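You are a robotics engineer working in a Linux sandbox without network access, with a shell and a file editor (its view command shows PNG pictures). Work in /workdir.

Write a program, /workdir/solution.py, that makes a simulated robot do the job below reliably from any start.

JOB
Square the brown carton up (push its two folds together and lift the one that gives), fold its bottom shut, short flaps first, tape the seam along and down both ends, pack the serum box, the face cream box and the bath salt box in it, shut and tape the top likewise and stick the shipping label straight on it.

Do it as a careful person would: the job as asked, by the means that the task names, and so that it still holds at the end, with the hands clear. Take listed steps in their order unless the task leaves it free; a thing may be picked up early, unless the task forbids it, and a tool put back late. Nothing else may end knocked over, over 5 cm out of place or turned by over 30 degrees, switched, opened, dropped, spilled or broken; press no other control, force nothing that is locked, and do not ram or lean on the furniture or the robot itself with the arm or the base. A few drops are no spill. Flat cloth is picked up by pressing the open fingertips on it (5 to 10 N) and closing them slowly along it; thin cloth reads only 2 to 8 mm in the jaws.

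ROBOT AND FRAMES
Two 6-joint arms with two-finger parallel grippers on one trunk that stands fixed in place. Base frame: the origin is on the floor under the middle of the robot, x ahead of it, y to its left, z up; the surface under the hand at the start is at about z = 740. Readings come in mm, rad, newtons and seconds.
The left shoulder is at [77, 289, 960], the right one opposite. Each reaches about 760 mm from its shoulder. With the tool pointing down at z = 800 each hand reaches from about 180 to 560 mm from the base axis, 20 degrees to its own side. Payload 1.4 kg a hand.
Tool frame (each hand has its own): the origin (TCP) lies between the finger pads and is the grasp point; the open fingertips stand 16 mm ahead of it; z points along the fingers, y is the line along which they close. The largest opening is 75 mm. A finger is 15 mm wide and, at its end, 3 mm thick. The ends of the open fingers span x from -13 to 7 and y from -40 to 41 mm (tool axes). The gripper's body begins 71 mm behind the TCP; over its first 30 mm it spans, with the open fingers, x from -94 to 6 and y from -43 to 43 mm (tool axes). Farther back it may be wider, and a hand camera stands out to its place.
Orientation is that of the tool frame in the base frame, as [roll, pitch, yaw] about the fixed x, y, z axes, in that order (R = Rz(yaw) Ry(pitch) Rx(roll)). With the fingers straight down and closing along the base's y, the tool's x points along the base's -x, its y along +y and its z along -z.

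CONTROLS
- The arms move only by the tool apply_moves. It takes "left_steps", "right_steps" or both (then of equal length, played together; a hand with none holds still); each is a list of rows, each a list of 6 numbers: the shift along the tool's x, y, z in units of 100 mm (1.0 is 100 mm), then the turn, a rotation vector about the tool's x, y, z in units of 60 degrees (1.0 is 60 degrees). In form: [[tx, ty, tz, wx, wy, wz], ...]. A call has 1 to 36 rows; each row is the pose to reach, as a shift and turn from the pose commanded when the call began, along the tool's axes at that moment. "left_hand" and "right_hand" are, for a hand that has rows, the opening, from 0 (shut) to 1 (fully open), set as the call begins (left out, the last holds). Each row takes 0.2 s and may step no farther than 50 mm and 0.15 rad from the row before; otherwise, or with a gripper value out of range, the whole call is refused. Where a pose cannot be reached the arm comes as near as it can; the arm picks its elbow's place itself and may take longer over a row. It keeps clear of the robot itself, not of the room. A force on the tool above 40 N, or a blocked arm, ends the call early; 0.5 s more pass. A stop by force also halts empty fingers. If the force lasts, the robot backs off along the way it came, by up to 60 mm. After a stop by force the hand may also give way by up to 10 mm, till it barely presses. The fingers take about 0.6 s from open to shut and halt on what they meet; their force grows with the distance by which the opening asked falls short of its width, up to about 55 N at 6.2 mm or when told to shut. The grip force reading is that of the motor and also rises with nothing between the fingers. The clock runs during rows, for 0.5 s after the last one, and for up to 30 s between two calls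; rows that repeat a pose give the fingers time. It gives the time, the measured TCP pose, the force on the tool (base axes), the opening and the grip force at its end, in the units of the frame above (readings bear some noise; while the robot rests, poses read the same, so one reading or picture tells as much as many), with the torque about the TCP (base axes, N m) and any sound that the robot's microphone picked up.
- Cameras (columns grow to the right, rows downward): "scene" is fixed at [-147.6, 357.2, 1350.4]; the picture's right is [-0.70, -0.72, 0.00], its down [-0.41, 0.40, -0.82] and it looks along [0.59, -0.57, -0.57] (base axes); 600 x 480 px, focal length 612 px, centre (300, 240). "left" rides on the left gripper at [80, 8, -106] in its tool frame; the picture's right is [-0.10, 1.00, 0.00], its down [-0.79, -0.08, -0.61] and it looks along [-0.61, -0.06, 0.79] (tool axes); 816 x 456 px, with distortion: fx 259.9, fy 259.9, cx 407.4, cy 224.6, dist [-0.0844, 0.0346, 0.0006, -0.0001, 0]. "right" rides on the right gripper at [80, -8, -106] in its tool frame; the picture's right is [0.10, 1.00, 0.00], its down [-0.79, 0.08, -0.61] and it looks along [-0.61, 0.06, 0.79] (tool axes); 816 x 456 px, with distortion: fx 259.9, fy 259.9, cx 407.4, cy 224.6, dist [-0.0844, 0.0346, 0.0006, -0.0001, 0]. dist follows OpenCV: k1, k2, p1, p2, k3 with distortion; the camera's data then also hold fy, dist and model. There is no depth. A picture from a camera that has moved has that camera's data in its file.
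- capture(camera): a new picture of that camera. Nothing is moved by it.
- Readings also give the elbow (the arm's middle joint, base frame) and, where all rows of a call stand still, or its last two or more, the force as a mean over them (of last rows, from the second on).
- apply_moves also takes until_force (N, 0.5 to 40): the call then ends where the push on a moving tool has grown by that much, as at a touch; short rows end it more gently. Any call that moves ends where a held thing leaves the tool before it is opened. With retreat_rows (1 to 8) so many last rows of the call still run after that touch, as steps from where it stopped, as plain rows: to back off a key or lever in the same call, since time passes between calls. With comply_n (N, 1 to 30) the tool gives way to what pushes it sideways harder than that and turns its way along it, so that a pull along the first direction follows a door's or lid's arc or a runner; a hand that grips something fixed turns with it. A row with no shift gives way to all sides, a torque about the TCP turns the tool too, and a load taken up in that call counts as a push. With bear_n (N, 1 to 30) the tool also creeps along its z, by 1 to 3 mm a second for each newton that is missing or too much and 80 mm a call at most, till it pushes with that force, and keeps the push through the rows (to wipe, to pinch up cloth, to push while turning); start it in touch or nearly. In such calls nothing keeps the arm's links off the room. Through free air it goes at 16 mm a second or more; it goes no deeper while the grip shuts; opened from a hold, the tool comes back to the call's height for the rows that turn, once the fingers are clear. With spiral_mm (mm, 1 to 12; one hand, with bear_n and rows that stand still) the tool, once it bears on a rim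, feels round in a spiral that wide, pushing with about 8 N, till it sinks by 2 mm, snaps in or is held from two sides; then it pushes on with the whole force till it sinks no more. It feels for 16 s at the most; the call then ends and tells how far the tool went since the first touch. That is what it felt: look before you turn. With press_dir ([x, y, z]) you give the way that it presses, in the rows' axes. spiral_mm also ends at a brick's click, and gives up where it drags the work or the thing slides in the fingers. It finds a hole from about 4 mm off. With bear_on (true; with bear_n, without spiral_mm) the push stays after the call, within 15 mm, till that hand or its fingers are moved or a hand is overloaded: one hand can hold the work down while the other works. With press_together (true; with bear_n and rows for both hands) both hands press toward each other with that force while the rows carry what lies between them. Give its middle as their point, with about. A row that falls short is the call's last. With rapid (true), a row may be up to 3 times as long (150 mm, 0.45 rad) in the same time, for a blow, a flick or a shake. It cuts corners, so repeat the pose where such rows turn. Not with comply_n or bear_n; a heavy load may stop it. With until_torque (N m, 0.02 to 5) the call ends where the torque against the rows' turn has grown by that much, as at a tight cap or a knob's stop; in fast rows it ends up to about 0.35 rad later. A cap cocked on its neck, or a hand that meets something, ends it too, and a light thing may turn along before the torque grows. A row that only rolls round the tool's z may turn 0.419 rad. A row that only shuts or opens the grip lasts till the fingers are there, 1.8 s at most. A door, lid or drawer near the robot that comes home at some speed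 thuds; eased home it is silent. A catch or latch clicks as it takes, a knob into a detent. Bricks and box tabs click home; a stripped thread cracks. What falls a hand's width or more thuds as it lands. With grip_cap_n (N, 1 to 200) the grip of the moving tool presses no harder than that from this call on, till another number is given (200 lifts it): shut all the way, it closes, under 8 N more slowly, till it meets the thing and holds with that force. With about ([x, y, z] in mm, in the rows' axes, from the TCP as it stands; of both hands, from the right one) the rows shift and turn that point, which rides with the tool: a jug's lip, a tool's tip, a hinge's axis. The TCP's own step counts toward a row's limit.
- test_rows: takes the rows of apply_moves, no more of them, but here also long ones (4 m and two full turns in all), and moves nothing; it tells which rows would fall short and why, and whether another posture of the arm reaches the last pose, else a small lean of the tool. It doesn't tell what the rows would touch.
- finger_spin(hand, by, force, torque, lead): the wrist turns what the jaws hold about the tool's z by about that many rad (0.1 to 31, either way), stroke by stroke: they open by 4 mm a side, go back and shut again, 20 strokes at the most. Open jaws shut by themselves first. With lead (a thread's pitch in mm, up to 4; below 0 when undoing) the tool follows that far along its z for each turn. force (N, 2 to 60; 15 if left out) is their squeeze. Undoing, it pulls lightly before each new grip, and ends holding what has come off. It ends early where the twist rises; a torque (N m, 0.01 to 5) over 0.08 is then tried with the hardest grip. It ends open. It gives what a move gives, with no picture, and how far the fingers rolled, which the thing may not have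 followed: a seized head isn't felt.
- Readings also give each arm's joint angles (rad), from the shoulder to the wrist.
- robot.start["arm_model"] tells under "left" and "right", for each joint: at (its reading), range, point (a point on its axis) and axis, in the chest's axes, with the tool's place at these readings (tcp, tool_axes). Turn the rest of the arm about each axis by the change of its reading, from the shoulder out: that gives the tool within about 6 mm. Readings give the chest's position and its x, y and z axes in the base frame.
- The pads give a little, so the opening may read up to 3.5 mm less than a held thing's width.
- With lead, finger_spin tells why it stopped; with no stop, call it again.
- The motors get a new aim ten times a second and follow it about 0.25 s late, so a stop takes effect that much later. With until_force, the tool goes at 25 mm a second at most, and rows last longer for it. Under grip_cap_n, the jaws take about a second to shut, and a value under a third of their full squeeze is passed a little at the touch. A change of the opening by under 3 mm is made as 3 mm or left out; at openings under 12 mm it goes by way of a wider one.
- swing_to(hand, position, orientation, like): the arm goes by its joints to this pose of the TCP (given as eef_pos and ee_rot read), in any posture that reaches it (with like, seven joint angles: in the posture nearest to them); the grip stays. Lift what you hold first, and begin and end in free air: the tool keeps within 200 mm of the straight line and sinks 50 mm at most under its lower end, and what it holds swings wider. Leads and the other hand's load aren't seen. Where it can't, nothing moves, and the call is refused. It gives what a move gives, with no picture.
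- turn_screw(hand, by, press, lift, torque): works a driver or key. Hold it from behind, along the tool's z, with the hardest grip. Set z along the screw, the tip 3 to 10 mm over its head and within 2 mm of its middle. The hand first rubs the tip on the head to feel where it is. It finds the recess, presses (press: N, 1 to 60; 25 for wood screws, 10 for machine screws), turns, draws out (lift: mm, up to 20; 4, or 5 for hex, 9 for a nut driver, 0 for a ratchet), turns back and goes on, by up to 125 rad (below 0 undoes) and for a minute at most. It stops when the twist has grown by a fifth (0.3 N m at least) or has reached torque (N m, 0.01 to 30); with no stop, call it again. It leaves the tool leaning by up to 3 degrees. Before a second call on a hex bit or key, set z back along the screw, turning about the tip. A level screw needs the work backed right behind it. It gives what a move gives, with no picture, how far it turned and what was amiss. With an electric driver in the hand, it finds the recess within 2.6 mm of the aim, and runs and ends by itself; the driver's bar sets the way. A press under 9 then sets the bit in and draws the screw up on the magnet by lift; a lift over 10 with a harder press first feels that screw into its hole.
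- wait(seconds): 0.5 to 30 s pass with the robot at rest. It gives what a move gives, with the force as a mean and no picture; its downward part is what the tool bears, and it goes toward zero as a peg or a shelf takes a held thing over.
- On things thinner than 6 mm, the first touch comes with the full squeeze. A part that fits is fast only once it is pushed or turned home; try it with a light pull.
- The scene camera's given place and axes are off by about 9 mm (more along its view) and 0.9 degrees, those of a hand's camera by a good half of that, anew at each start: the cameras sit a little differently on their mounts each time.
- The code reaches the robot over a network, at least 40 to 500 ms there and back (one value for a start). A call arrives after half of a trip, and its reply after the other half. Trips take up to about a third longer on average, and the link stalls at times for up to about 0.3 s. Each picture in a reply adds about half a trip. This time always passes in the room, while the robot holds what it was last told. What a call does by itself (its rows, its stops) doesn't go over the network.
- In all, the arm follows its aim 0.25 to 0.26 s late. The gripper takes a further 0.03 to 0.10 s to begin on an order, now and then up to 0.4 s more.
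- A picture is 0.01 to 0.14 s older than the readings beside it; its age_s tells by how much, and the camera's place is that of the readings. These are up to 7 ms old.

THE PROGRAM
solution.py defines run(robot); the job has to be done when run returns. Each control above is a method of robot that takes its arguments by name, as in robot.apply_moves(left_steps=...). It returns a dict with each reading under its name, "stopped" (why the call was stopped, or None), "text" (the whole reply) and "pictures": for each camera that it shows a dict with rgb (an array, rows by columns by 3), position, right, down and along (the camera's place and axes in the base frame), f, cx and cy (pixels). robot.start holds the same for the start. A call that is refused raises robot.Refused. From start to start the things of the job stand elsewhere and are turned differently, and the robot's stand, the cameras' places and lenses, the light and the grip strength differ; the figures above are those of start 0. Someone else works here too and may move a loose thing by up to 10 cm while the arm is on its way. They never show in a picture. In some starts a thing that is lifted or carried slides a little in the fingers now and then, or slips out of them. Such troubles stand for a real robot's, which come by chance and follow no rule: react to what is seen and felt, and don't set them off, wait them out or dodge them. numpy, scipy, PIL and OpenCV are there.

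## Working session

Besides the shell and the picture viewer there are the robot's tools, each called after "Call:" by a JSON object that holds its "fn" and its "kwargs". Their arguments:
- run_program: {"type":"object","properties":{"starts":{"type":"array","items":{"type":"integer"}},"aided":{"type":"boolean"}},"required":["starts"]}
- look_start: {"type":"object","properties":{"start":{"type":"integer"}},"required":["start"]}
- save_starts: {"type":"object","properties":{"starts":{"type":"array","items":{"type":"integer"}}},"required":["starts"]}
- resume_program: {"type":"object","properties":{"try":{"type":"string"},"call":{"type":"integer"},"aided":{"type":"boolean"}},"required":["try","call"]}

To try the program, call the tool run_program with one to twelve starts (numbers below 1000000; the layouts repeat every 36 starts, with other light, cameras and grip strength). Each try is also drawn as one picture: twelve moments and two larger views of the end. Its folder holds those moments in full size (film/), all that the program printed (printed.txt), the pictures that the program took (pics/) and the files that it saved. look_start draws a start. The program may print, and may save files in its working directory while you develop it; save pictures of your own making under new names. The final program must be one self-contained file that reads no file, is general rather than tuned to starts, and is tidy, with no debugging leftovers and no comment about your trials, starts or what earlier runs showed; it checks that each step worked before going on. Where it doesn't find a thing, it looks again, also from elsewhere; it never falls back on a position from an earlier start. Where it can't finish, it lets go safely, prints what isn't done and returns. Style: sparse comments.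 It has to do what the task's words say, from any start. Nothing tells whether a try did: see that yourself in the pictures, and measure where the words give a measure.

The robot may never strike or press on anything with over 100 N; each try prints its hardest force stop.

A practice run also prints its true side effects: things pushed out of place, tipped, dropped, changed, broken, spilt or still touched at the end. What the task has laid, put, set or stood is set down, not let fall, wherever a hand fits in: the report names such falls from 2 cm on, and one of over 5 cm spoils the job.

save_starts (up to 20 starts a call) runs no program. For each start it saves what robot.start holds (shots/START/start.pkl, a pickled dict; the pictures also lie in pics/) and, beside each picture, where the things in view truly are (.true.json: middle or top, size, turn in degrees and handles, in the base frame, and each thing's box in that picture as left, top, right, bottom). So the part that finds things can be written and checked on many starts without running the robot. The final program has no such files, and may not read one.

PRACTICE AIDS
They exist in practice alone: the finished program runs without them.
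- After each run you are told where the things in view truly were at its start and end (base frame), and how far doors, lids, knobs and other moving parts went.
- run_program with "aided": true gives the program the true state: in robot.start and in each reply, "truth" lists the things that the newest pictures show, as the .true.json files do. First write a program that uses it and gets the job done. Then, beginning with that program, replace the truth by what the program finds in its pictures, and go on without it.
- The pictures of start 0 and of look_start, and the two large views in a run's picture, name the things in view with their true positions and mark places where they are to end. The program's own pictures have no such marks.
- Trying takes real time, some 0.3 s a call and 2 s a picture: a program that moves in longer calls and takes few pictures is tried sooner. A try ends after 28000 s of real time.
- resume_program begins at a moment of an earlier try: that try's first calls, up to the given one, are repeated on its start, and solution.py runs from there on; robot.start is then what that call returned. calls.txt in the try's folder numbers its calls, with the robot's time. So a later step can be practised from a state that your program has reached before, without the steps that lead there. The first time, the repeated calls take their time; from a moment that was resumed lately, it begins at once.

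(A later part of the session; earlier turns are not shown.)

```bash
cd /workdir; cat lib/b4_carton.py lib/b5_look.py lib/c_flaps.py
```

```text
from b3_find import *


# ---------------------------------------------------------------- the carton

ON_FLAPS, ON_BOTTOM = TABLE + 177, TABLE + 103


class Carton:
    """The carton standing on the table. Its upper flaps are L, R (short) and F, B (long); 0 is upright, 90 shut."""

    period, patches = 180, ()
    spread = np.array([20.0, 20, 10, 3, 8, 8, 8, 8])

    def __init__(self, place, rim, **angles):
        self.rim, self.state = rim, np.r_[place[:3], 0.0, [angles.get(k, 0.0) for k in "LRFB"]]

    @property
    def state(self):
        return np.r_[self.centre, self.yaw, self.shear, [self.angle[k] for k in "LRFB"]]

    @state.setter
    def state(self, p):
        self.centre, self.yaw, self.shear, self.angle = np.array(p[:2], float), p[2], p[3], dict(zip("LRFB", p[4:]))
        self.u, self.v, self.across = heading(self.yaw), heading(self.yaw + 90), heading(self.yaw + 90 - self.shear)

    def point(self, u, v, up=0.0):
        return np.r_[self.centre, self.rim + up] + u * self.u + v * self.v

    def hinge(self, name):
        """Middle of the hinge, the way out, and half the hinge's length."""
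        sign = 1 if name in "RB" else -1
        if name in "LR":
            return self.point(111.7 * sign, 0, -4), sign * heading(self.yaw - self.shear), 73
        return self.point(0, 0) + 76.7 * sign * self.across, sign * self.v, 110

    def flap_axes(self, name, angle):
        """Direction from the hinge to the free edge, and the outer normal."""
        out, a = self.hinge(name)[1], np.radians(np.asarray(angle, float))[..., None]
        return np.cos(a) * Z - np.sin(a) * out, np.cos(a) * out + np.sin(a) * Z

    def flap(self, name, angle=None):
        at, _, half = self.hinge(name)
        d, n = self.flap_axes(name, self.angle[name] if angle is None else angle)
        return box(at + 37.5 * d, frame(n, d), [37.5, half, 2])

    def wall(self, name):
        at, out, half = self.hinge(name)
        height = (at[2] - TABLE) / 2
        return box(at - height * Z, frame(out, Z), [height, half + 2, 2])

    def parts(self, but=""):
        return [self.wall(k) for k in "LRFB"] + [self.flap(k) for k in "LRFB" if k not in but]

    def bulk(self):
        top = self.rim + 75 * max(np.cos(np.radians(min(self.angle[k], 90))) for k in "LRFB")
        return [box(np.r_[self.centre, (top + TABLE) / 2], rot(Z, self.yaw), [113.5, 78.5, (top - TABLE) / 2])] + \
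            [self.flap(k) for k in "LRFB" if self.angle[k] < -4]

    def middle(self):
        return self.point(0, 0)

    def model(self, p):
        c, edges = Carton(p, self.rim), []
        c.state = p
        for k in "FB" if min(self.angle["F"], self.angle["B"]) > 75 else "LRFB":
            at, out, half = c.hinge(k)
            d, n = c.flap_axes(k, c.angle[k])
            a, b = (at + 0.5 * n + s * (half - 2) * np.cross(Z, out) for s in (-1, 1))
            edges += [[a + 76 * d, b + 76 * d], [a + 6 * d, a + 76 * d], [b + 6 * d, b + 76 * d]]
            if self.angle[k] > 25:
                edges.append([a + out, b + out])
        feet = np.array([c.point(0, 0, TABLE + 1 - c.rim) + 113 * a * c.u + 78 * b * c.across for a, b in ((1, 1), (1, -1), (-1, -1), (-1, 1))])
        return np.r_[edges, loop(feet), np.stack([feet, feet + (c.rim - TABLE - 4) * Z], 1)], c.parts()


class Lying(Carton):
    """The carton on its wall F, with its upper flaps toward the robot. Its centre is that of this wall."""

    def bulk(self):
        depth = self.rim - TABLE - 50.5
        lean = 78 * np.sin(np.radians(self.shear))
        return [box(np.r_[self.centre, TABLE + 79] + (depth - 126) / 2 * self.v + lean * self.u, rot(Z, self.yaw),
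                    [113.5 + abs(lean), (depth + 126) / 2, 79])]

    def middle(self):
        return np.r_[self.centre, TABLE + 100] - 40 * self.v

    def model(self, p):
        laid = pose(78.5 * heading(90 - p[3])[[0, 2, 1]], rot(X, 90)) @ pose([0, 0, 50.5 - self.rim])
        return carried(placed(p) @ laid, *super().model(np.r_[0, 0, 0, p[3:]]))


def support(views, edges, solids, others):
    """How much the pictures speak for a model's edges."""
    P, D, _ = pieces(edges)
    total = 0.0
    for v in views:
        seen = v.shows(P, others, solids)
        if seen.any():
            at, normal, worth = v.edges_near(P[seen], D[seen], 5)
            miss = dot(v.project(P[seen]) - at, normal) * np.linalg.norm(P[seen] - v.eye, axis=1) / v.K[0, 0]
            total += (np.minimum(worth / 0.4, 1) * np.exp(-0.5 * (miss / 2.5) ** 2) - 0.3).sum()
    return total


def follow(views, carton, span, turn, others=()):
    """The carton's state near its last one, the share of its edges that was found, and their number."""
    last = carton.state
    starts = [last] + [p for p, _ in search(views, carton, last, span, turn)]
    p = max((fit(views, carton.model, p, carton.spread, others, (12, 8, 5)) for p in starts), key=lambda f: f[1])[0]
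    for e, reach in zip(np.eye(8)[3:], (12, 32, 32, 32, 32)):
        steps = np.linspace(-reach, reach, 17)
        p = p + e * max(steps, key=lambda d: support(views, *carton.model(p + d * e), others) - 0.06 * abs(d))
    return fit(views, carton.model, p, carton.spread, others, (7, 5, 3.5))
from b4_carton import *


# ---------------------------------------------------------------- looking

GAZE = unit([-0.3, 0.0, 0.95])
UNSEEN = [box([600, 0, TABLE], np.eye(3), [430, 1200, 100]), box([900, 0, 900], np.eye(3), [280, 1200, 200])]


def is_sure(name, share, count, score):
    return count > 8 and share > 0.33 and score > (0.27 if name == "flat carton" else 0.6)


class Finder(Mover):
    def __init__(self, robot):
        super().__init__(robot)
        self.places, self.clutter, self.carton, self.edge = {}, [], None, 150.0

    def things(self, *but):
        return self.clutter + [outline(name, p) for name, p in self.places.items() if name not in but]

    def room(self, *but):
        return TOP + self.things(*but)

    def around(self, *but):
        return self.room(*but) + (self.carton.bulk() if self.carton else [])

    def reach(self, hand, T, opening=None):
        """One hand goes to T while the other makes way."""
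        self.travel(self.around(), {} if opening is None else {hand: opening}, **{hand: T, OTHER[hand]: resting_pose(OTHER[hand])})

    def look(self, *hands):
        return [View(self.call("capture", camera=h)["pictures"][h], self.arms[h], self.arms[OTHER[h]]) for h in hands]

    def survey(self):
        """Looks the table over with both hands, calibrates the arms on these pictures and finds the things."""
        views = [View(self.robot.start["pictures"][h], self.arms[h], self.arms[OTHER[h]]) for h in HANDS]
        for q in SURVEY:
            self.travel(UNSEEN, **{h: fk(h, q) for h in HANDS})
            views += self.look(*HANDS)
        calibration = Calibration(views)
        calibration.solve()
        calibration.apply()
        balance(views)
        found = {name: find(views, name, [450, -150, 0], (260, 560), 180) for name in SHAPES}
        cloud = calibration.apply(levelling(views, {name: f[0] for name, f in found.items() if name != "label" and f[1] > 0.25}))
        found = {name: find(views, name, f[0], 15, 5) for name, f in found.items()}
        self.places = {name: f[0] for name, f in found.items()}
        self.edge = front_edge(views)
        self.clutter = clutter(views, cloud, self.things(), self.edge)
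        self.surveyed(found, views)  #D
        for name, (_, *marks) in found.items():
            if not is_sure(name, *marks):
                self.locate(name)

    def viewpoint(self, hand, target, far, other, slant, swing):
        side = unit(heading(bearing(root(hand) - target) + swing * SIDE[hand]) + slant * Z)
        R = POINTING[dot(POINTING @ GAZE, -side) > 0.8]
        scales = np.array([0.8, 1.0, 1.25])
        T = np.concatenate([pose(target - R @ (k * far * GAZE + nominal_mount(hand)[:3, 3]), R) for k in scales])
        w = Ways(self.arms[hand], T[:, None], self.arms[hand].width)
        w.bonus += 2.5 * dot(w.T[:, 0, :3, :3] @ GAZE, -side) - 0.5 * np.abs(w.T[:, 0, 2, 1]) - np.abs(np.log(scales))[w.index // len(R)]
        w.margins["other"] = (ball_gap(w.balls[:, 0], other) - 30) / 45
        return w.clear("room", self.around(), 35).best()[0]

    def sight(self, target, far, hands=HANDS, slant=1.2, swing=0.0):
        """Pictures of a point, taken from above."""
        goals = {h: resting_pose(h) for h in HANDS}
        for h in hands:
            other = self.arms[OTHER[h]]
            goals[h] = self.viewpoint(h, target, far, other.balls(other.solve(goals[other.hand])[0]), slant, swing)
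        self.travel(self.around(), **goals)
        return self.look(*hands)

    def spot(self, name, views, span, turn=180):
        """Whether the pictures show a thing near its last place; if so, its place is renewed."""
        p, *marks = find(views, name, self.places[name], span, turn, self.carton.bulk() if self.carton else ())
        p, marks = self.spotted(name, views, span, turn, p, marks)  #D
        if is_sure(name, *marks):
            self.places[name] = p
        return is_sure(name, *marks)

    def locate(self, name):
        target = np.r_[self.places[name][:2], TABLE + 20]
        near = min(HANDS, key=lambda h: np.linalg.norm(target - root(h)))
        hands = HANDS if abs(target[1]) < 300 else [near]
        for span, slant, swing in ((130, 1.8, 0), (200, 2.5, 50), (400, 1.0, -40)):
            if self.spot(name, self.sight(target, 330, hands, slant, swing), span):
                return self.places[name]
        raise Failed(f"the {name} is not to be seen")

    def approach(self, name, go, hands, slack=12.0):
        """Goes to a thing and makes sure that it still lies there."""
        last = self.places[name]
        go()
        if not self.spot(name, self.look(*hands), 25, 14):
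            self.locate(name)
            go()
        p = self.places[name]
        if np.linalg.norm(p[:2] - last[:2]) + 1.5 * abs(wrap(p[2] - last[2], SHAPES[name].period)) > slack:
            raise Moved(f"the {name} has moved")

    def track(self):
        """Renews the carton's state."""
        c = self.carton
        for span, turn, slant, swing in ((50, 14, 1.2, 0), (140, 45, 1.6, 30), (200, 90, 0.9, -20)):
            views = self.sight(c.middle(), 340, HANDS, slant, swing)
            p, share, count = follow(views, c, span, turn, self.things())
            p, share, count = self.tracked(views, span, turn, p, share, count)  #D
            if share > 0.33 and count > 30:
                c.state = p
                return
        raise Failed("the carton is not to be seen")

    def approach_carton(self, go, hands):
        """Goes to the carton and makes sure that it still stands there."""
        c, last = self.carton, self.carton.state
        moved = lambda p: np.linalg.norm(p[:2] - last[:2]) + 2 * abs(p[2] - last[2]) > 12
        go()
        views = self.look(*hands)
        p, share, count = fit(views, c.model, last, c.spread, self.things(), (8, 5, 3.5))
        p, share, count = self.confirmed(views, p, share, count)  #D
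        if count > 12 and (share < 0.25 or moved(p)):
            self.track()
            if moved(c.state):
                raise Moved("the carton has moved")
            go()

    def withdraw(self):
        """Takes the empty hands back from whatever they touch."""
        free = [arm for arm in self.arms.values() if not len(arm.held)]
        for back in (0, 45):
            with contextlib.suppress(Stopped):
                goals = {arm.hand: arm.at @ pose([0, 0, -back]) for arm in free}
                goals = {h: shifted(T, 0.4 * back * Z) for h, T in goals.items() if self.arms[h].solve(shifted(T, 0.4 * back * Z))[1] > 0.02}
                grips = {arm.hand: min(arm.opening + 14, 75) for arm in free if not back}
                if goals or grips:
                    self.go(mm=15, rows=3, grips=grips, options=dict(grip_cap_n=200), **goals)

    def persist(self, act, review, done=None, tries=4):
        """Repeats act, and after it review, until done (or until act runs through)."""
        for _ in range(tries):
            if done and done():
                return
            try:
                act()
                if not done:
                    return
            except Moved as why:
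                trace('MOVED', str(why))  #D
                continue
            except Failed as why:
                trace('RETRY', str(why))  #D
                self.withdraw()
            try:
                review()
            except Stopped as why:
                trace('AGAIN', str(why))  #D
                self.withdraw()
                review()
        if not (done and done()):
            raise Failed("it did not work in several tries")
from b5_look import *


# ---------------------------------------------------------------- the flaps

FOLDER = dict(L="left", B="left", R="right", F="right")
LONG_ANGLES = np.array([20.0, 45, 65, 84])
SHORT_ANGLES = np.array([0.0, 25, 50, 75, 100, 128])


class Folder(Finder):
    def reach_flaps(self, opening, goals):
        grips, goals = dict.fromkeys(HANDS, opening), {FOLDER[k]: T for k, T in goals.items()}
        self.approach_carton(lambda: self.travel(self.around(), grips, **goals), HANDS)

    def spread(self):
        """Bends both long flaps outward, so that the short ones pass between them."""
        c, ways = self.carton, {}
        for name in "BF":
            (at, out, _), first = c.hinge(name), max(c.angle[name], 0.0)
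            angles = np.array([first, first, -38.0])
            d, n = c.flap_axes(name, angles)
            T = fingertip_paths(at + 56 * d - 2 * n, -n, facing=-0.25)
            T[:, 0, :3, 3] += 36 * Z - (18 + 0.3 * first) * out
            w = Ways(self.arms[FOLDER[name]], T).slope([c.flap(name, a) for a in angles[1:]], (1, 2), 0.3)
            ways[name] = w.clear("carton", c.parts(name), 15).clear("room", self.room(), 25)
        paths = dict(zip("BF", best_pair(ways["B"], ways["F"], (0, 1))))
        self.reach_flaps(0, {k: T[0] for k, T in paths.items()})
        out = {k: c.hinge(k)[1] for k in paths}
        self.go(mm=14, hold=3, **{FOLDER[k]: [shifted(T[0], -36 * Z), T[1], (T[2], 4.5 * out[k])] for k, T in paths.items()})
        self.show('spread')  #D
        self.go(**{FOLDER[k]: [shifted(T[1], -10 * out[k]), T[0]] for k, T in paths.items()})
        c.angle.update(F=-10.0, B=-10.0)

    def short_ways(self, c):
        grid = grid_of((-12, 0, 12, 24, 36), (-8, 0, 8, 16), (-12, -6, 0, 6, 12), (-14, 0, 14), (-34, -24))
        first, final, pitch, twist, aside = grid.T
        ways = []
        for name in "LR":
            at, out, _ = c.hinge(name)
            d, n = c.flap_axes(name, SHORT_ANGLES)
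            lean = first[:, None] + (final - first)[:, None] * SHORT_ANGLES / SHORT_ANGLES[-1]
            R = rot(Z, twist)[:, None] @ rot(np.cross(Z, out), lean) @ rot(out, pitch)[:, None] @ frame(-Z, -c.across)
            outward = np.sign(R[0, 0, :, 1] @ out)
            tips = np.tile(at + 55 * d + 3.5 * n, (len(grid), 1, 1))
            tips[:, -1] = at - 15 * out - 38 * Z - 29 * outward * R[:, -1, :, 1]
            w = Ways(self.arms[FOLDER[name]], pose(tips + aside[:, None, None] * c.across - R @ (TIP - 39 * outward * Y), R), 75)
            w.bonus -= 0.01 * (np.abs(twist) + np.abs(final) + 2 * np.maximum(-first, 0))[w.index]
            ways.append(w.clear("flaps", [c.flap(k, -12) for k in "FB"], 14).clear("room", self.room(), 25, [0, -1]))
        return ways

    def fold_short(self):
        """Each open hand bends a short flap in with its inner finger, then pinches it toward its wall."""
        c = self.carton
        paths = dict(zip("LR", best_pair(*self.short_ways(c), (-3, -2))))
        normals = {k: c.flap_axes(k, SHORT_ANGLES)[1] for k in paths}
        push = np.interp(SHORT_ANGLES, [0, 25, 100, 128], [0, 3.2, 4.2, 3.5])[:, None]
        self.reach_flaps(75, {k: shifted(T[0], 22 * normals[k][0]) for k, T in paths.items()})
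        self.go(mm=12, **{FOLDER[k]: list(zip(T, -push * normals[k])) + [(T[-1], -2 * Z)] for k, T in paths.items()})
        self.show('in')  #D
        for _ in range(3):
            with contextlib.suppress(Stopped):
                self.go(grips=dict.fromkeys(HANDS, 17), hold=5, options=dict(grip_cap_n=200), **{FOLDER[k]: (T[-1], -2 * Z) for k, T in paths.items()})
                break
        self.show('pinched')  #D
        c.angle.update({k: 91.0 if self.arms[FOLDER[k]].opening < 28 else 72.0 for k in paths})
        self.go(grips=dict.fromkeys(HANDS, 75), hold=2)
        self.go(**{FOLDER[k]: [T[-2], shifted(T[1], 40 * Z)] for k, T in paths.items()})

    def long_ways(self, c, name):
        """The left hand takes a long flap by its near end and rolls it in."""
        tilt, flip, radius = grid_of((0, 15, 30, 45), (1, -1), (54, 60)).T
        d, n = c.flap_axes(name, np.r_[c.angle[name], np.maximum(LONG_ANGLES, c.angle[name] + 2)])
        t = np.radians(tilt)[:, None, None]
        z = np.cos(t) * c.u - np.sin(t) * d
        R = frame(z, flip[:, None, None] * np.cross(n, z))
        T = pose(c.hinge(name)[0] - 101 * c.u + radius[:, None, None] * d, R)
        w = Ways(self.left, np.concatenate([T[:, :1] @ pose([0, 0, -50]), T], 1), 4)
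        w.bonus += (0.01 * radius - 0.006 * np.abs(tilt - 20))[w.index]
        others = [c.wall(k) for k in "LRFB"] + [c.flap("F" if name == "B" else "B")]
        return w.clear("carton", others, 8, first=4).clear("room", self.room(), 25)

    def fold_long(self, name):
        """Creases a long flap; the hand bears down on it, so that the carton neither slides nor tips."""
        c = self.carton
        near, *T = self.long_ways(c, name).best()
        self.approach_carton(lambda: self.reach("left", near, 36), ["left"])
        self.go(mm=15, left=T[0])
        self.go(grips=dict(left=0), hold=3, options=dict(grip_cap_n=45))
        self.show('flap held')  #D
        self.go(mm=12, rad=0.1, hold=8, left=[(T[0], -6 * Z)] + [(K, -11 * Z) for K in T[1:]])
        self.show('creased')  #D
        self.go(mm=12, left=[(T[-2], -6 * Z), (T[-3], -2 * Z)])
        c.angle[name] = 44.0
        self.go(grips=dict(left=24), hold=1, options=dict(grip_cap_n=200), left=T[-3])
        self.go(mm=20, left=T[-3] @ pose([0, 0, -50]))

    def folded(self, names, least):
        return min(self.carton.angle[k] for k in names) > least

    def open_wide(self):
        self.persist(self.spread, self.track, lambda: max(self.carton.angle[k] for k in "FB") < -3)

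    def fold_flaps(self):
        def short():
            self.open_wide()
            self.fold_short()

        def long():
            for name in "BF":
                if not self.folded(name, 38):
                    self.fold_long(name)

        self.persist(short, self.track, lambda: self.folded("LR", 82))
        self.persist(long, self.track, lambda: self.folded("FB", 38))
```

```bash
cd /workdir; cat lib/d_tape.py lib/f_turn.py
```

```text
from c_flaps import *


# ---------------------------------------------------------------- the tape gun

ROLLER = np.array([141.5, -50.5, 29.0])
GUN_BALLS = np.array([[141.5, -50.5, 29, 24], [118, -26, 29, 26], [-45, -17, 29, 21], [-90, -17, 29, 21], [-138, -17, 29, 21]] +
                     [[*(26 * heading(a) + [36.5, 9, 29]), 32] for a in range(0, 360, 72)])
# The roller's way in legs of (along the carton, height over the rim, pitch of the handle, push along, push down).
TAPE_RUN = dict(near=[(160, -68, 85, 0, 0)],
                up=[(131, -66, 85, 0, 0), (125.5, -62, 85, -4, -0.5), (125.5, -58, 85, -5, -1), (125.5, -5, 85, -4.5, -1)],
                over=[(124, 9, 85, -3, -1.5), (119, 18, 85, -1, -1), (106, 18, 85, -0.5, 0), (100, 15, 85, -0.5, 5), (45, 15, 88, -0.5, 8)],
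                along=[(-30, 15, 70, 0, 8), (-100, 15, 42, 0, 7), (-110, 15, 40, 0, 5), (-120, 15, 39, -1, 2.5), (-132, 13, 38, -1, 0)],
                off=[(-133, -8, 37, 0, 0)],
                down=[(-125.5, -10, 37, 4.5, 0.5), (-125.5, -13, 37, 4.5, 0.5), (-125.5, -66, 37, 4.5, 0.5)],
                cut=[(-125.5, up, pitch, 4.5, 0.5) for up, pitch in ((-69, 49), (-70, 55), (-69, 59), (-66, 62), (-62, 65))],
                away=[(-165, -50, 55, 0, 0), (-170, 25, 60, 0, 0)])


def gun_grasp(flipped=1, along=-55.0, tilt=15.0, lean=0.0):
    return pose(np.multiply.outer(along, X) + [0, -17, 22], rot(X, lean) @ rot(Y, -tilt) @ frame(-Z, -X) @ rot(Z, 180 * flipped))


def moved_balls(T, balls):
    points = T[..., None, :3, 3] + spun(T[..., None, :, :], balls[:, :3])
    return np.concatenate([points, np.broadcast_to(balls[:, 3:], points.shape[:-1] + (1,))], -1)


TAPING = gun_grasp()
CARRYING = grid_of((0, 1), (-55, -80), (0, 15, 30), (0, -12, -24))


class Taper(Folder):
    def carry_ways(self, places):
        """Ways to grasp the gun where it lies and to let it go at each of the places."""
        up, down = placed(self.places["gun"]) @ gun_grasp(*CARRYING.T), placed(places)[:, None] @ gun_grasp(*CARRYING.T[:3])
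        T = np.stack(np.broadcast_arrays(up, down), 2).reshape(-1, 2, 4, 4)
        w = Ways(self.right, np.concatenate([T, T @ pose([0, 0, -70])], 1), 46, len(T))
        w.bonus = -0.5 * np.abs(dot(w.T[:, 0, :3, 2], heading(self.places["gun"][2])) - 0.2) + 0.04 * CARRYING[w.index % len(CARRYING), 3]
        return w.clear("room", self.things("gun", "flat carton"), 20)

    def parking(self):
        """A place for the gun, away from the work, where the hand can take it the way that it tapes."""
        now = self.places["gun"]
        P = grid_of(np.arange(max(self.edge + 75, 330), 540, 30), np.arange(now[1] - 80, -520, 30), range(0, 80, 10))
        T = placed(P) @ TAPING
        w = Ways(self.right, np.stack([T, T @ pose([0, 0, -70])], 1), 46, len(P)).clear("room", self.things("gun", "flat carton"), 20)
        balls = moved_balls(placed(P), GUN_BALLS)
        margin = np.min([w.by_group(len(P), 1), self.carry_ways(P).by_group(len(P), len(CARRYING)), clearance(balls, self.things("gun")) / 20], 0)
        best = np.argmax(np.minimum(margin, 1.1) - 0.002 * np.maximum((balls[..., 1] + balls[..., 3]).max(1), -640) + 0.05 * np.minimum(margin, 2))
        trace('parking', P[best], margin[best])  #D
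        return P[best]

    def return_gun(self):
        """Puts the gun back where it lay, or as near to there as the hand reaches."""
        steps = grid_of((0, -14, -26), (0, 14, 26), (0, -9, -18, 9))
        steps = steps[np.linalg.norm(steps[:, :2], axis=1) < 32]
        margin = self.carry_ways(self.gun_home + steps).by_group(len(steps), len(CARRYING))
        self.move_gun(self.gun_home + steps[np.argmax(np.minimum(margin, 0.8) - np.linalg.norm(steps, axis=1) / 100)])

    def take_gun(self, *style):
        grasp, at = gun_grasp(*style[:3]), lambda: placed(self.places["gun"]) @ gun_grasp(*style)
        self.approach("gun", lambda: self.reach("right", at() @ pose([0, 0, -70]), 46), ["right"], 18)
        T, D = at(), inv(grasp)
        self.go(mm=20, right=[T @ pose([0, 0, -45]), T])
        self.go(grips=dict(right=0), hold=3, options=dict(grip_cap_n=200))
        self.show('gun gripped')  #D
        if not 15 < self.right.opening < 28:
            raise Failed("the gun is not in the hand")
        self.grasp, self.gun_place = grasp, self.places.pop("gun")
        self.right.hold(moved_balls(D, GUN_BALLS), 5.0, put(D, [10, 0, 25]), put(D, ROLLER))
        self.right.width = 24.0
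        self.go(mm=25, right=shifted(T, 80 * Z))

    def put_gun(self, place):
        T = placed(place) @ self.grasp
        self.travel(self.around(), right=shifted(T, 70 * Z))
        self.go(mm=14, hold=1, right=[shifted(T, 12 * Z), (T, -2 * Z)])
        self.right.release()
        self.places["gun"] = place
        self.go(rows=2, right=T)
        self.go(grips=dict(right=46), hold=2)
        self.go(right=T @ pose([0, 0, -70]))

    def drop_check(self):
        """After a mishap with the gun: lays it down, or finds it if it has left the hand."""
        if len(self.right.held) and self.right.opening > 15:
            return self.put_gun(self.gun_place)
        if len(self.right.held):
            gun = self.right.at @ inv(self.grasp)
            self.places["gun"] = np.r_[gun[:2, 3], bearing(gun[:3, 0])]
            self.right.release()
            self.withdraw()
        self.locate("gun")

    def move_gun(self, place):
        def act():
            w = self.carry_ways(place[None])
            w.best()
            self.take_gun(*CARRYING[w.index[0]])
            self.put_gun(place)

        def review():
            if len(self.right.held) or not self.spot("gun", self.look("right"), 25, 14):
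                self.drop_check()

        there = lambda p: np.linalg.norm(p[:2] - place[:2]) < 18 and abs(wrap(p[2] - place[2])) < 7
        self.persist(act, review, lambda: there(self.places["gun"]))

    def gun_gap(self, w, key, run):
        return np.min([ball_gap(w.balls[:, key], one) for one in self.right.balls(self.right.solve(np.array(run))[0])], 0)

    def hold_ways(self, c, run):
        """Where the left hand can press both long flaps down, a finger on each, clear of the gun's run."""
        flip, lean, side, twist = grid_of((1, -1), (20, 30, 40, 50), (-6, 0, 6), (-12, 0, 12)).T
        R = rot(Z, twist) @ rot(-c.v, lean) @ rot(c.u, side) @ frame(-Z, flip[:, None] * c.u)
        w = Ways(self.left, pose(c.point(-68, 0) + np.array([62, 5])[:, None] * Z - (R @ TIP)[:, None], R[:, None]), 30)
        w.bonus -= (0.04 * np.abs(side) + 0.02 * np.abs(twist) + 0.01 * lean)[w.index]
        w.margins["gun"] = self.gun_gap(w, 1, run) / 45
        return w.clear("room", self.room(), 25)

    def beside_ways(self, c, run):
        """Where the left hand can press on the far flap while the gun passes."""
        w = Ways(self.left, np.concatenate([fingertip_paths(c.point(u, 57, 3)[None], Z[None], facing=0.6) for u in (-75, -45, -15)]))
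        w.margins["gun"] = (self.gun_gap(w, 0, run) + 8) / 40
        w.bonus += -0.5 * w.T[:, 0, 2, 2] - 0.3 * apart(w.T[:, 0], self.left.goal)[1]
        return w.slope([c.flap("B", 90)], [0]).clear("room", self.room(), 25)

    def tape_run(self, c):
        def key(u, up, pitch, along, down):
            R = frame(-c.v, np.cos(np.radians(pitch)) * c.u - np.sin(np.radians(pitch)) * Z)
            return pose(c.point(u, 0, up - 1) - R @ ROLLER, R) @ TAPING, along * c.u - down * Z

        return {name: [key(*k) for k in leg] for name, leg in TAPE_RUN.items()}

    def lay_tape(self):
        """While the left hand holds the flaps shut, the gun rolls up one end wall, along the seam and down the other."""
        c = self.carton
        run = self.tape_run(c)
        poses = lambda *legs: [T for leg in legs for T, _ in run[leg]]
        above, down = self.hold_ways(c, poses("up", "over")).best()
        self.approach_carton(lambda: self.travel(self.around(), dict(left=72), left=above), ["left"])
        self.go(mm=10, left=[(blend(above, down, 0.4), -4 * Z), (down, -12 * Z)])
        self.go(grips=dict(left=26), hold=2, left=(down, -14 * Z))
        self.show('held')  #D
        if self.left.at[2, 3] > down[2, 3] + 12:
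            raise Failed("the flaps do not go down")
        c.angle.update(F=90.0, B=90.0)
        self.travel(self.around(), right=poses("near")[0])
        self.heard = ""
        for leg in ("up", "over"):
            self.go(mm=10, right=run[leg])
            self.roller(leg)  #D
        if "rip" not in self.heard:
            raise Failed("the tape does not take")
        press = self.beside_ways(c, poses("over")[-1:] + poses("along", "down", "cut")).best()[0]
        self.go(mm=10, left=[down, shifted(down, 22 * Z)])
        self.go(grips=dict(left=0), left=shifted(press, 22 * Z))
        self.go(mm=10, rows=2, left=[press, (press, -12 * Z)])
        for leg in ("along", "off", "down"):
            self.go(mm=10, right=run[leg])
            self.roller(leg)  #D
        for T, force in run["cut"] + [(T, 1.8 * force) for T, force in run["cut"][1:]]:
            if self.heard.endswith("snap"):
                break
            self.go(right=(T, force))
            self.roller('cut')  #D
        if not self.heard.endswith("snap"):
            raise Failed("the tape is not cut")
        self.go(mm=14, right=run["away"])
        self.go(left=[press, shifted(press, 35 * Z)])
        self.taped = True

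    def tape(self):
        def act():
            if not len(self.right.held):
                T = placed(self.places["gun"]) @ TAPING
                if self.right.solve(np.array([T, T @ pose([0, 0, -70])]))[1].min() < 0.08:
                    self.move_gun(self.parking())
                self.take_gun()
            self.lay_tape()
            self.put_gun(self.gun_place)

        def review():
            if len(self.right.held) or not self.spot("gun", self.look("right"), 25, 14):
                self.back_off()
                self.drop_check()
            self.track()

        self.taped = False
        self.persist(act, review, lambda: self.taped and self.folded("FB", 80))

    def back_off(self):
        """Takes the gun straight up and off the carton."""
        if len(self.right.held) and self.right.opening > 15:
            at = self.right.at
            off = put(at, self.right.lever) - self.carton.point(0, 0, -150)
            with contextlib.suppress(Stopped):
                self.go(mm=12, right=[at, shifted(at, 45 * unit(off))])
from d_tape import *


# ---------------------------------------------------------------- turning and shifting the carton

MOVABLE = ("flat carton", *SIZES)
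CORNERS = np.array([[x, y, z] for x in (-113.5, 113.5) for y in (-78.5, 78.5) for z in (-54, 126)])
# Places of the standing carton at which both arms can fold and tape it, the handiest first.
STANDS = np.array([[445, -180, -52], [440, -200, -53], [430, -220, -55], [418, -238, -57], [405, -252, -58.0]])


def rolled(yaw, roll):
    """The carton's axes; at a roll of 90 it stands bottom up, at 180 it lies open to the robot."""
    return rot(heading(yaw), -roll) @ np.column_stack([heading(yaw), -Z, heading(yaw + 90)])


def resting(corners, R):
    return TABLE - (corners @ R.T)[:, 2].min()


def ground_balls(u0, u1, v0, v1, up=10.0):
    """Small spheres along the outline of a rectangle."""
    P = pieces(rectangle(u0, u1, v0, v1, up))[0]
    return np.c_[P, np.full(len(P), 5.0)]


class Turner(Taper):
    def choose_stand(self):
        gap = clearance(moved_balls(placed(STANDS), ground_balls(-114, 114, -79, 79)), self.things(*MOVABLE))
        self.stand = STANDS[np.argmax(np.minimum(gap, 50) - 3 * np.arange(len(STANDS)))]
        trace('stand', self.stand, gap)  #D

    def tip_ways(self, place, rim, *but):
        """The hand's way from the upper flap of the lying carton: through the air, and then about the carton's foot."""
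        grid = grid_of((8, 16, 24), (-30, -15, 0, 15, 30), (1, -1), (-15, 0, 15))
        first, skew, flip, aside = grid[grid[:, 1] * grid[:, 2] >= -15].T
        foot = np.array([0, -78.5, TABLE + 50 - rim])
        start, end = (np.r_[(p[:2] + (rolled(p[2], roll) @ foot)[:2]), p[2]] for p, roll in ((place, 180), (self.stand, 270)))
        keys = []
        for roll, bend, share, lift in ((0, 0, 0, 0), (0, 0.7 * first, 0, 0), (first + 2, 0, 0.1, 22), (42, 0, 0.65, 32), (56, 0, 1, 20),
                                        (62, 0, 1, -1), (77, -4, 1, -1), (90, -10, 1, -1)):
            x, y, yaw = start + (end - start) * share
            K, D, H = (rolled(yaw, 180 + a + 0 * first) for a in (roll, roll + bend, np.maximum(roll + bend, first)))
            R = rot(H[:, :, 1], skew) @ frame(-H[:, :, 2], -flip[:, None] * H[:, :, 0])
            T = pose([x, y, TABLE + lift] + K @ ([0, 76.75, 50.5] - foot) + 58 * D[:, :, 2] + aside[:, None] * K[:, :, 0], R)
            keys += [T] if keys else [T @ pose([0, 0, -60]), T]
        w = Ways(self.right, np.stack(keys, 1), 40)
        w.bonus -= (0.015 * first + 0.005 * np.abs(skew) + 0.005 * np.abs(aside))[w.index]
        return w.clear("room", self.room(*but), 25)

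    def tip_up(self):
        """Takes the lying carton by its upper flap and stands it up, that flap on top."""
        c = self.carton
        T = self.tip_ways(c.state[:3], c.rim).best()
        self.approach_carton(lambda: self.reach("right", T[0], 46), ["right"])
        self.go(mm=15, right=T[1])
        self.go(rows=3, hold=1, grips=dict(right=0), options=dict(grip_cap_n=30), right=T[1:3])
        self.show('gripped')  #D
        self.go(mm=16, rad=0.08, hold=1, right=[(K, f * Z) for K, f in zip(T[3:], (1.5, 1.5, 1.5, 0, -1, -3))])
        self.show('stands')  #D
        self.carton = Carton(self.stand, c.rim)
        self.go(grips=dict(right=40), hold=3, options=dict(grip_cap_n=200), right=T[-1])
        self.go(mm=20, right=T[-1] @ pose([0, 0, -55]))

    def lying_place(self, *but):
        """Where the carton can be laid down and taken up again."""
        P = grid_of(np.arange(max(self.edge + 135, 440), 545, 20), np.arange(-300, -110, 30), (-90, -78, -65))
        margin = np.minimum(clearance(moved_balls(placed(P), ground_balls(-125, 125, -140, 75)), self.things(*but)) / 30, 1.2)
        cost = np.linalg.norm(P - self.stand, axis=1) / 500
        for i in np.flatnonzero(margin > 0.5 * margin.max()):
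            margin[i] = min(margin[i], self.tip_ways(P[i], ON_BOTTOM, *but).margin())
        trace('lying', P[np.argmax(margin - cost)], margin[np.argmax(margin - cost)])  #D
        return P[np.argmax(margin - cost)]

    def lay_over(self, place, squeeze=5.0):
        """Pinches both end walls and rolls the carton away from the robot onto its side."""
        c, pivot, yaw = self.carton, np.array([0.0, 50.0, 6.0]), place[2]
        end = place[:2] + (rolled(yaw, 180) @ pivot)[:2]
        stages = [(c.centre + (rolled(c.yaw, 90) @ pivot)[:2], c.yaw, 90, 0)]
        stages += [(end + s * heading(yaw + 90)[:2], yaw, roll, push)
                   for roll, s, push in ((90, -105, 0), (108, -105, 0.3), (128, -58, 1), (150, 8, 1), (165, 12, 0.3), (180, 0, 0.3))]
        P = np.array([np.r_[p, resting(CORNERS - pivot, rolled(y, roll))] for p, y, roll, _ in stages])
        yaws, rolls, push = np.array([s[1:] for s in stages], float).T
        walls = [box(p + rolled(y, r) @ ([0, 0, 36] - pivot), rolled(y, r), [113.5, 85, 95]) for p, y, r in zip(P, yaws, rolls)]
        along = np.interp(rolls, [90, 140, 180], [-0.6, 0.4, 0])
        turns = np.array([rot(Z, k * (yaws - yaw)) @ rot(heading(yaw), -a * along) for k in (1, 0.6) for a in (0, 20, 40)])
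        paths, out = {}, {h: -SIDE[h] * heading(yaws) for h in HANDS}
        for h, n in out.items():
            w = Ways(self.arms[h], fingertip_paths(P + 113.5 * n, n, turns, 0.2))
            w.margins["corner"] = np.abs(dot(w.T[..., :3, 1], n)).min(1) / 0.4
            w.bonus += 0.6 * rotvec(w.T[:, 1, :3, :3] @ np.swapaxes(w.T[:, 3, :3, :3], 1, 2)) @ heading(yaw)
            paths[h] = w.slope(walls, range(len(P))).clear("room", self.room(), 20).best()
        near = {h: shifted(T[0], 30 * out[h][0]) for h, T in paths.items()}
        self.approach_carton(lambda: self.travel(self.around(), dict.fromkeys(HANDS, 0), **near), HANDS)
        self.go(mm=12, **{h: shifted(T[0], 3 * out[h][0]) for h, T in paths.items()})
        keys = {h: [(T, -squeeze * n - p * Z) for T, n, p in zip(paths[h], out[h], push)] for h in HANDS}
        self.go(rows=4, hold=1, **{h: k[0] for h, k in keys.items()})
        self.show('pinch')  #D
        self.carton = Lying(place, ON_BOTTOM)
        self.go(mm=16, hold=1, **{h: k[1:] for h, k in keys.items()})
        self.show('lying')  #D
        self.go(rows=3, **{h: [T[-1], shifted(T[-1], 30 * out[h][-1] + 10 * Z)] for h, T in paths.items()})

    def shift_ways(self, hand, c, goal):
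        skew, flip, aside = grid_of((-30, -15, 0, 15, 30), (1, -1), (-30, 0, 30)).T
        paths = []
        for name in "FB":
            keys = []
            for one in (c, goal):
                d, n = one.flap_axes(name, c.angle[name])
                T = pose(one.hinge(name)[0] + 45 * d + np.outer(aside, one.u), rot(n, skew) @ frame(-d, flip[:, None] * one.u))
                keys += [T @ pose([0, 0, -62]), T][::1 if one is c else -1]
            paths.append(np.stack(keys, 1))
        w = Ways(self.arms[hand], np.concatenate(paths), 36)
        w.bonus -= np.tile(0.006 * np.abs(skew) + 0.006 * np.abs(aside), 2)[w.index]
        return w.clear("flaps", [c.flap(k) for k in "LR"], 15, [0, 1]).clear("room", self.room(), 25)

    def shift(self):
        """Slides the standing carton to its place by one of its long flaps."""
        c = self.carton
        w = max((self.shift_ways(h, c, Carton(self.stand, c.rim)) for h in HANDS), key=lambda w: w.score()[0])
        hand, T = w.arm.hand, w.best()
        self.approach_carton(lambda: self.reach(hand, T[0], 36), [hand])
        self.go(mm=18, **{hand: T[1]})
        self.go(grips={hand: 0}, hold=4, options=dict(grip_cap_n=25))
        self.go(mm=10, rad=0.05, hold=1, **{hand: [shifted(T[1], 4 * Z), shifted(T[2], 4 * Z), T[2]]})
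        self.show('shifted')  #D
        c.state = np.r_[self.stand, c.state[3:]]
        self.go(grips={hand: 36}, hold=2, options=dict(grip_cap_n=200))
        self.go(mm=22, **{hand: T[3]})

    def track_either(self, *others):
        """Tracks the carton, and failing that, tries the other ways in which it may have come to rest."""
        for c in (self.carton, *others):
            self.carton = c
            with contextlib.suppress(Failed):
                return self.track()
        raise Failed("the carton is not to be seen")

    def stand_up(self):
        lying = self.carton
        self.persist(self.tip_up, lambda: self.track_either(lying), lambda: not isinstance(self.carton, Lying))
        placed_well = lambda: np.linalg.norm(self.carton.centre - self.stand[:2]) < 16 and abs(self.carton.yaw - self.stand[2]) < 3.5
        self.persist(self.shift, self.track, placed_well)

    def turn_over(self):
        standing, place = self.carton, self.lying_place()
        self.persist(lambda: self.lay_over(place), lambda: self.track_either(standing), lambda: isinstance(self.carton, Lying))
        self.stand_up()
```

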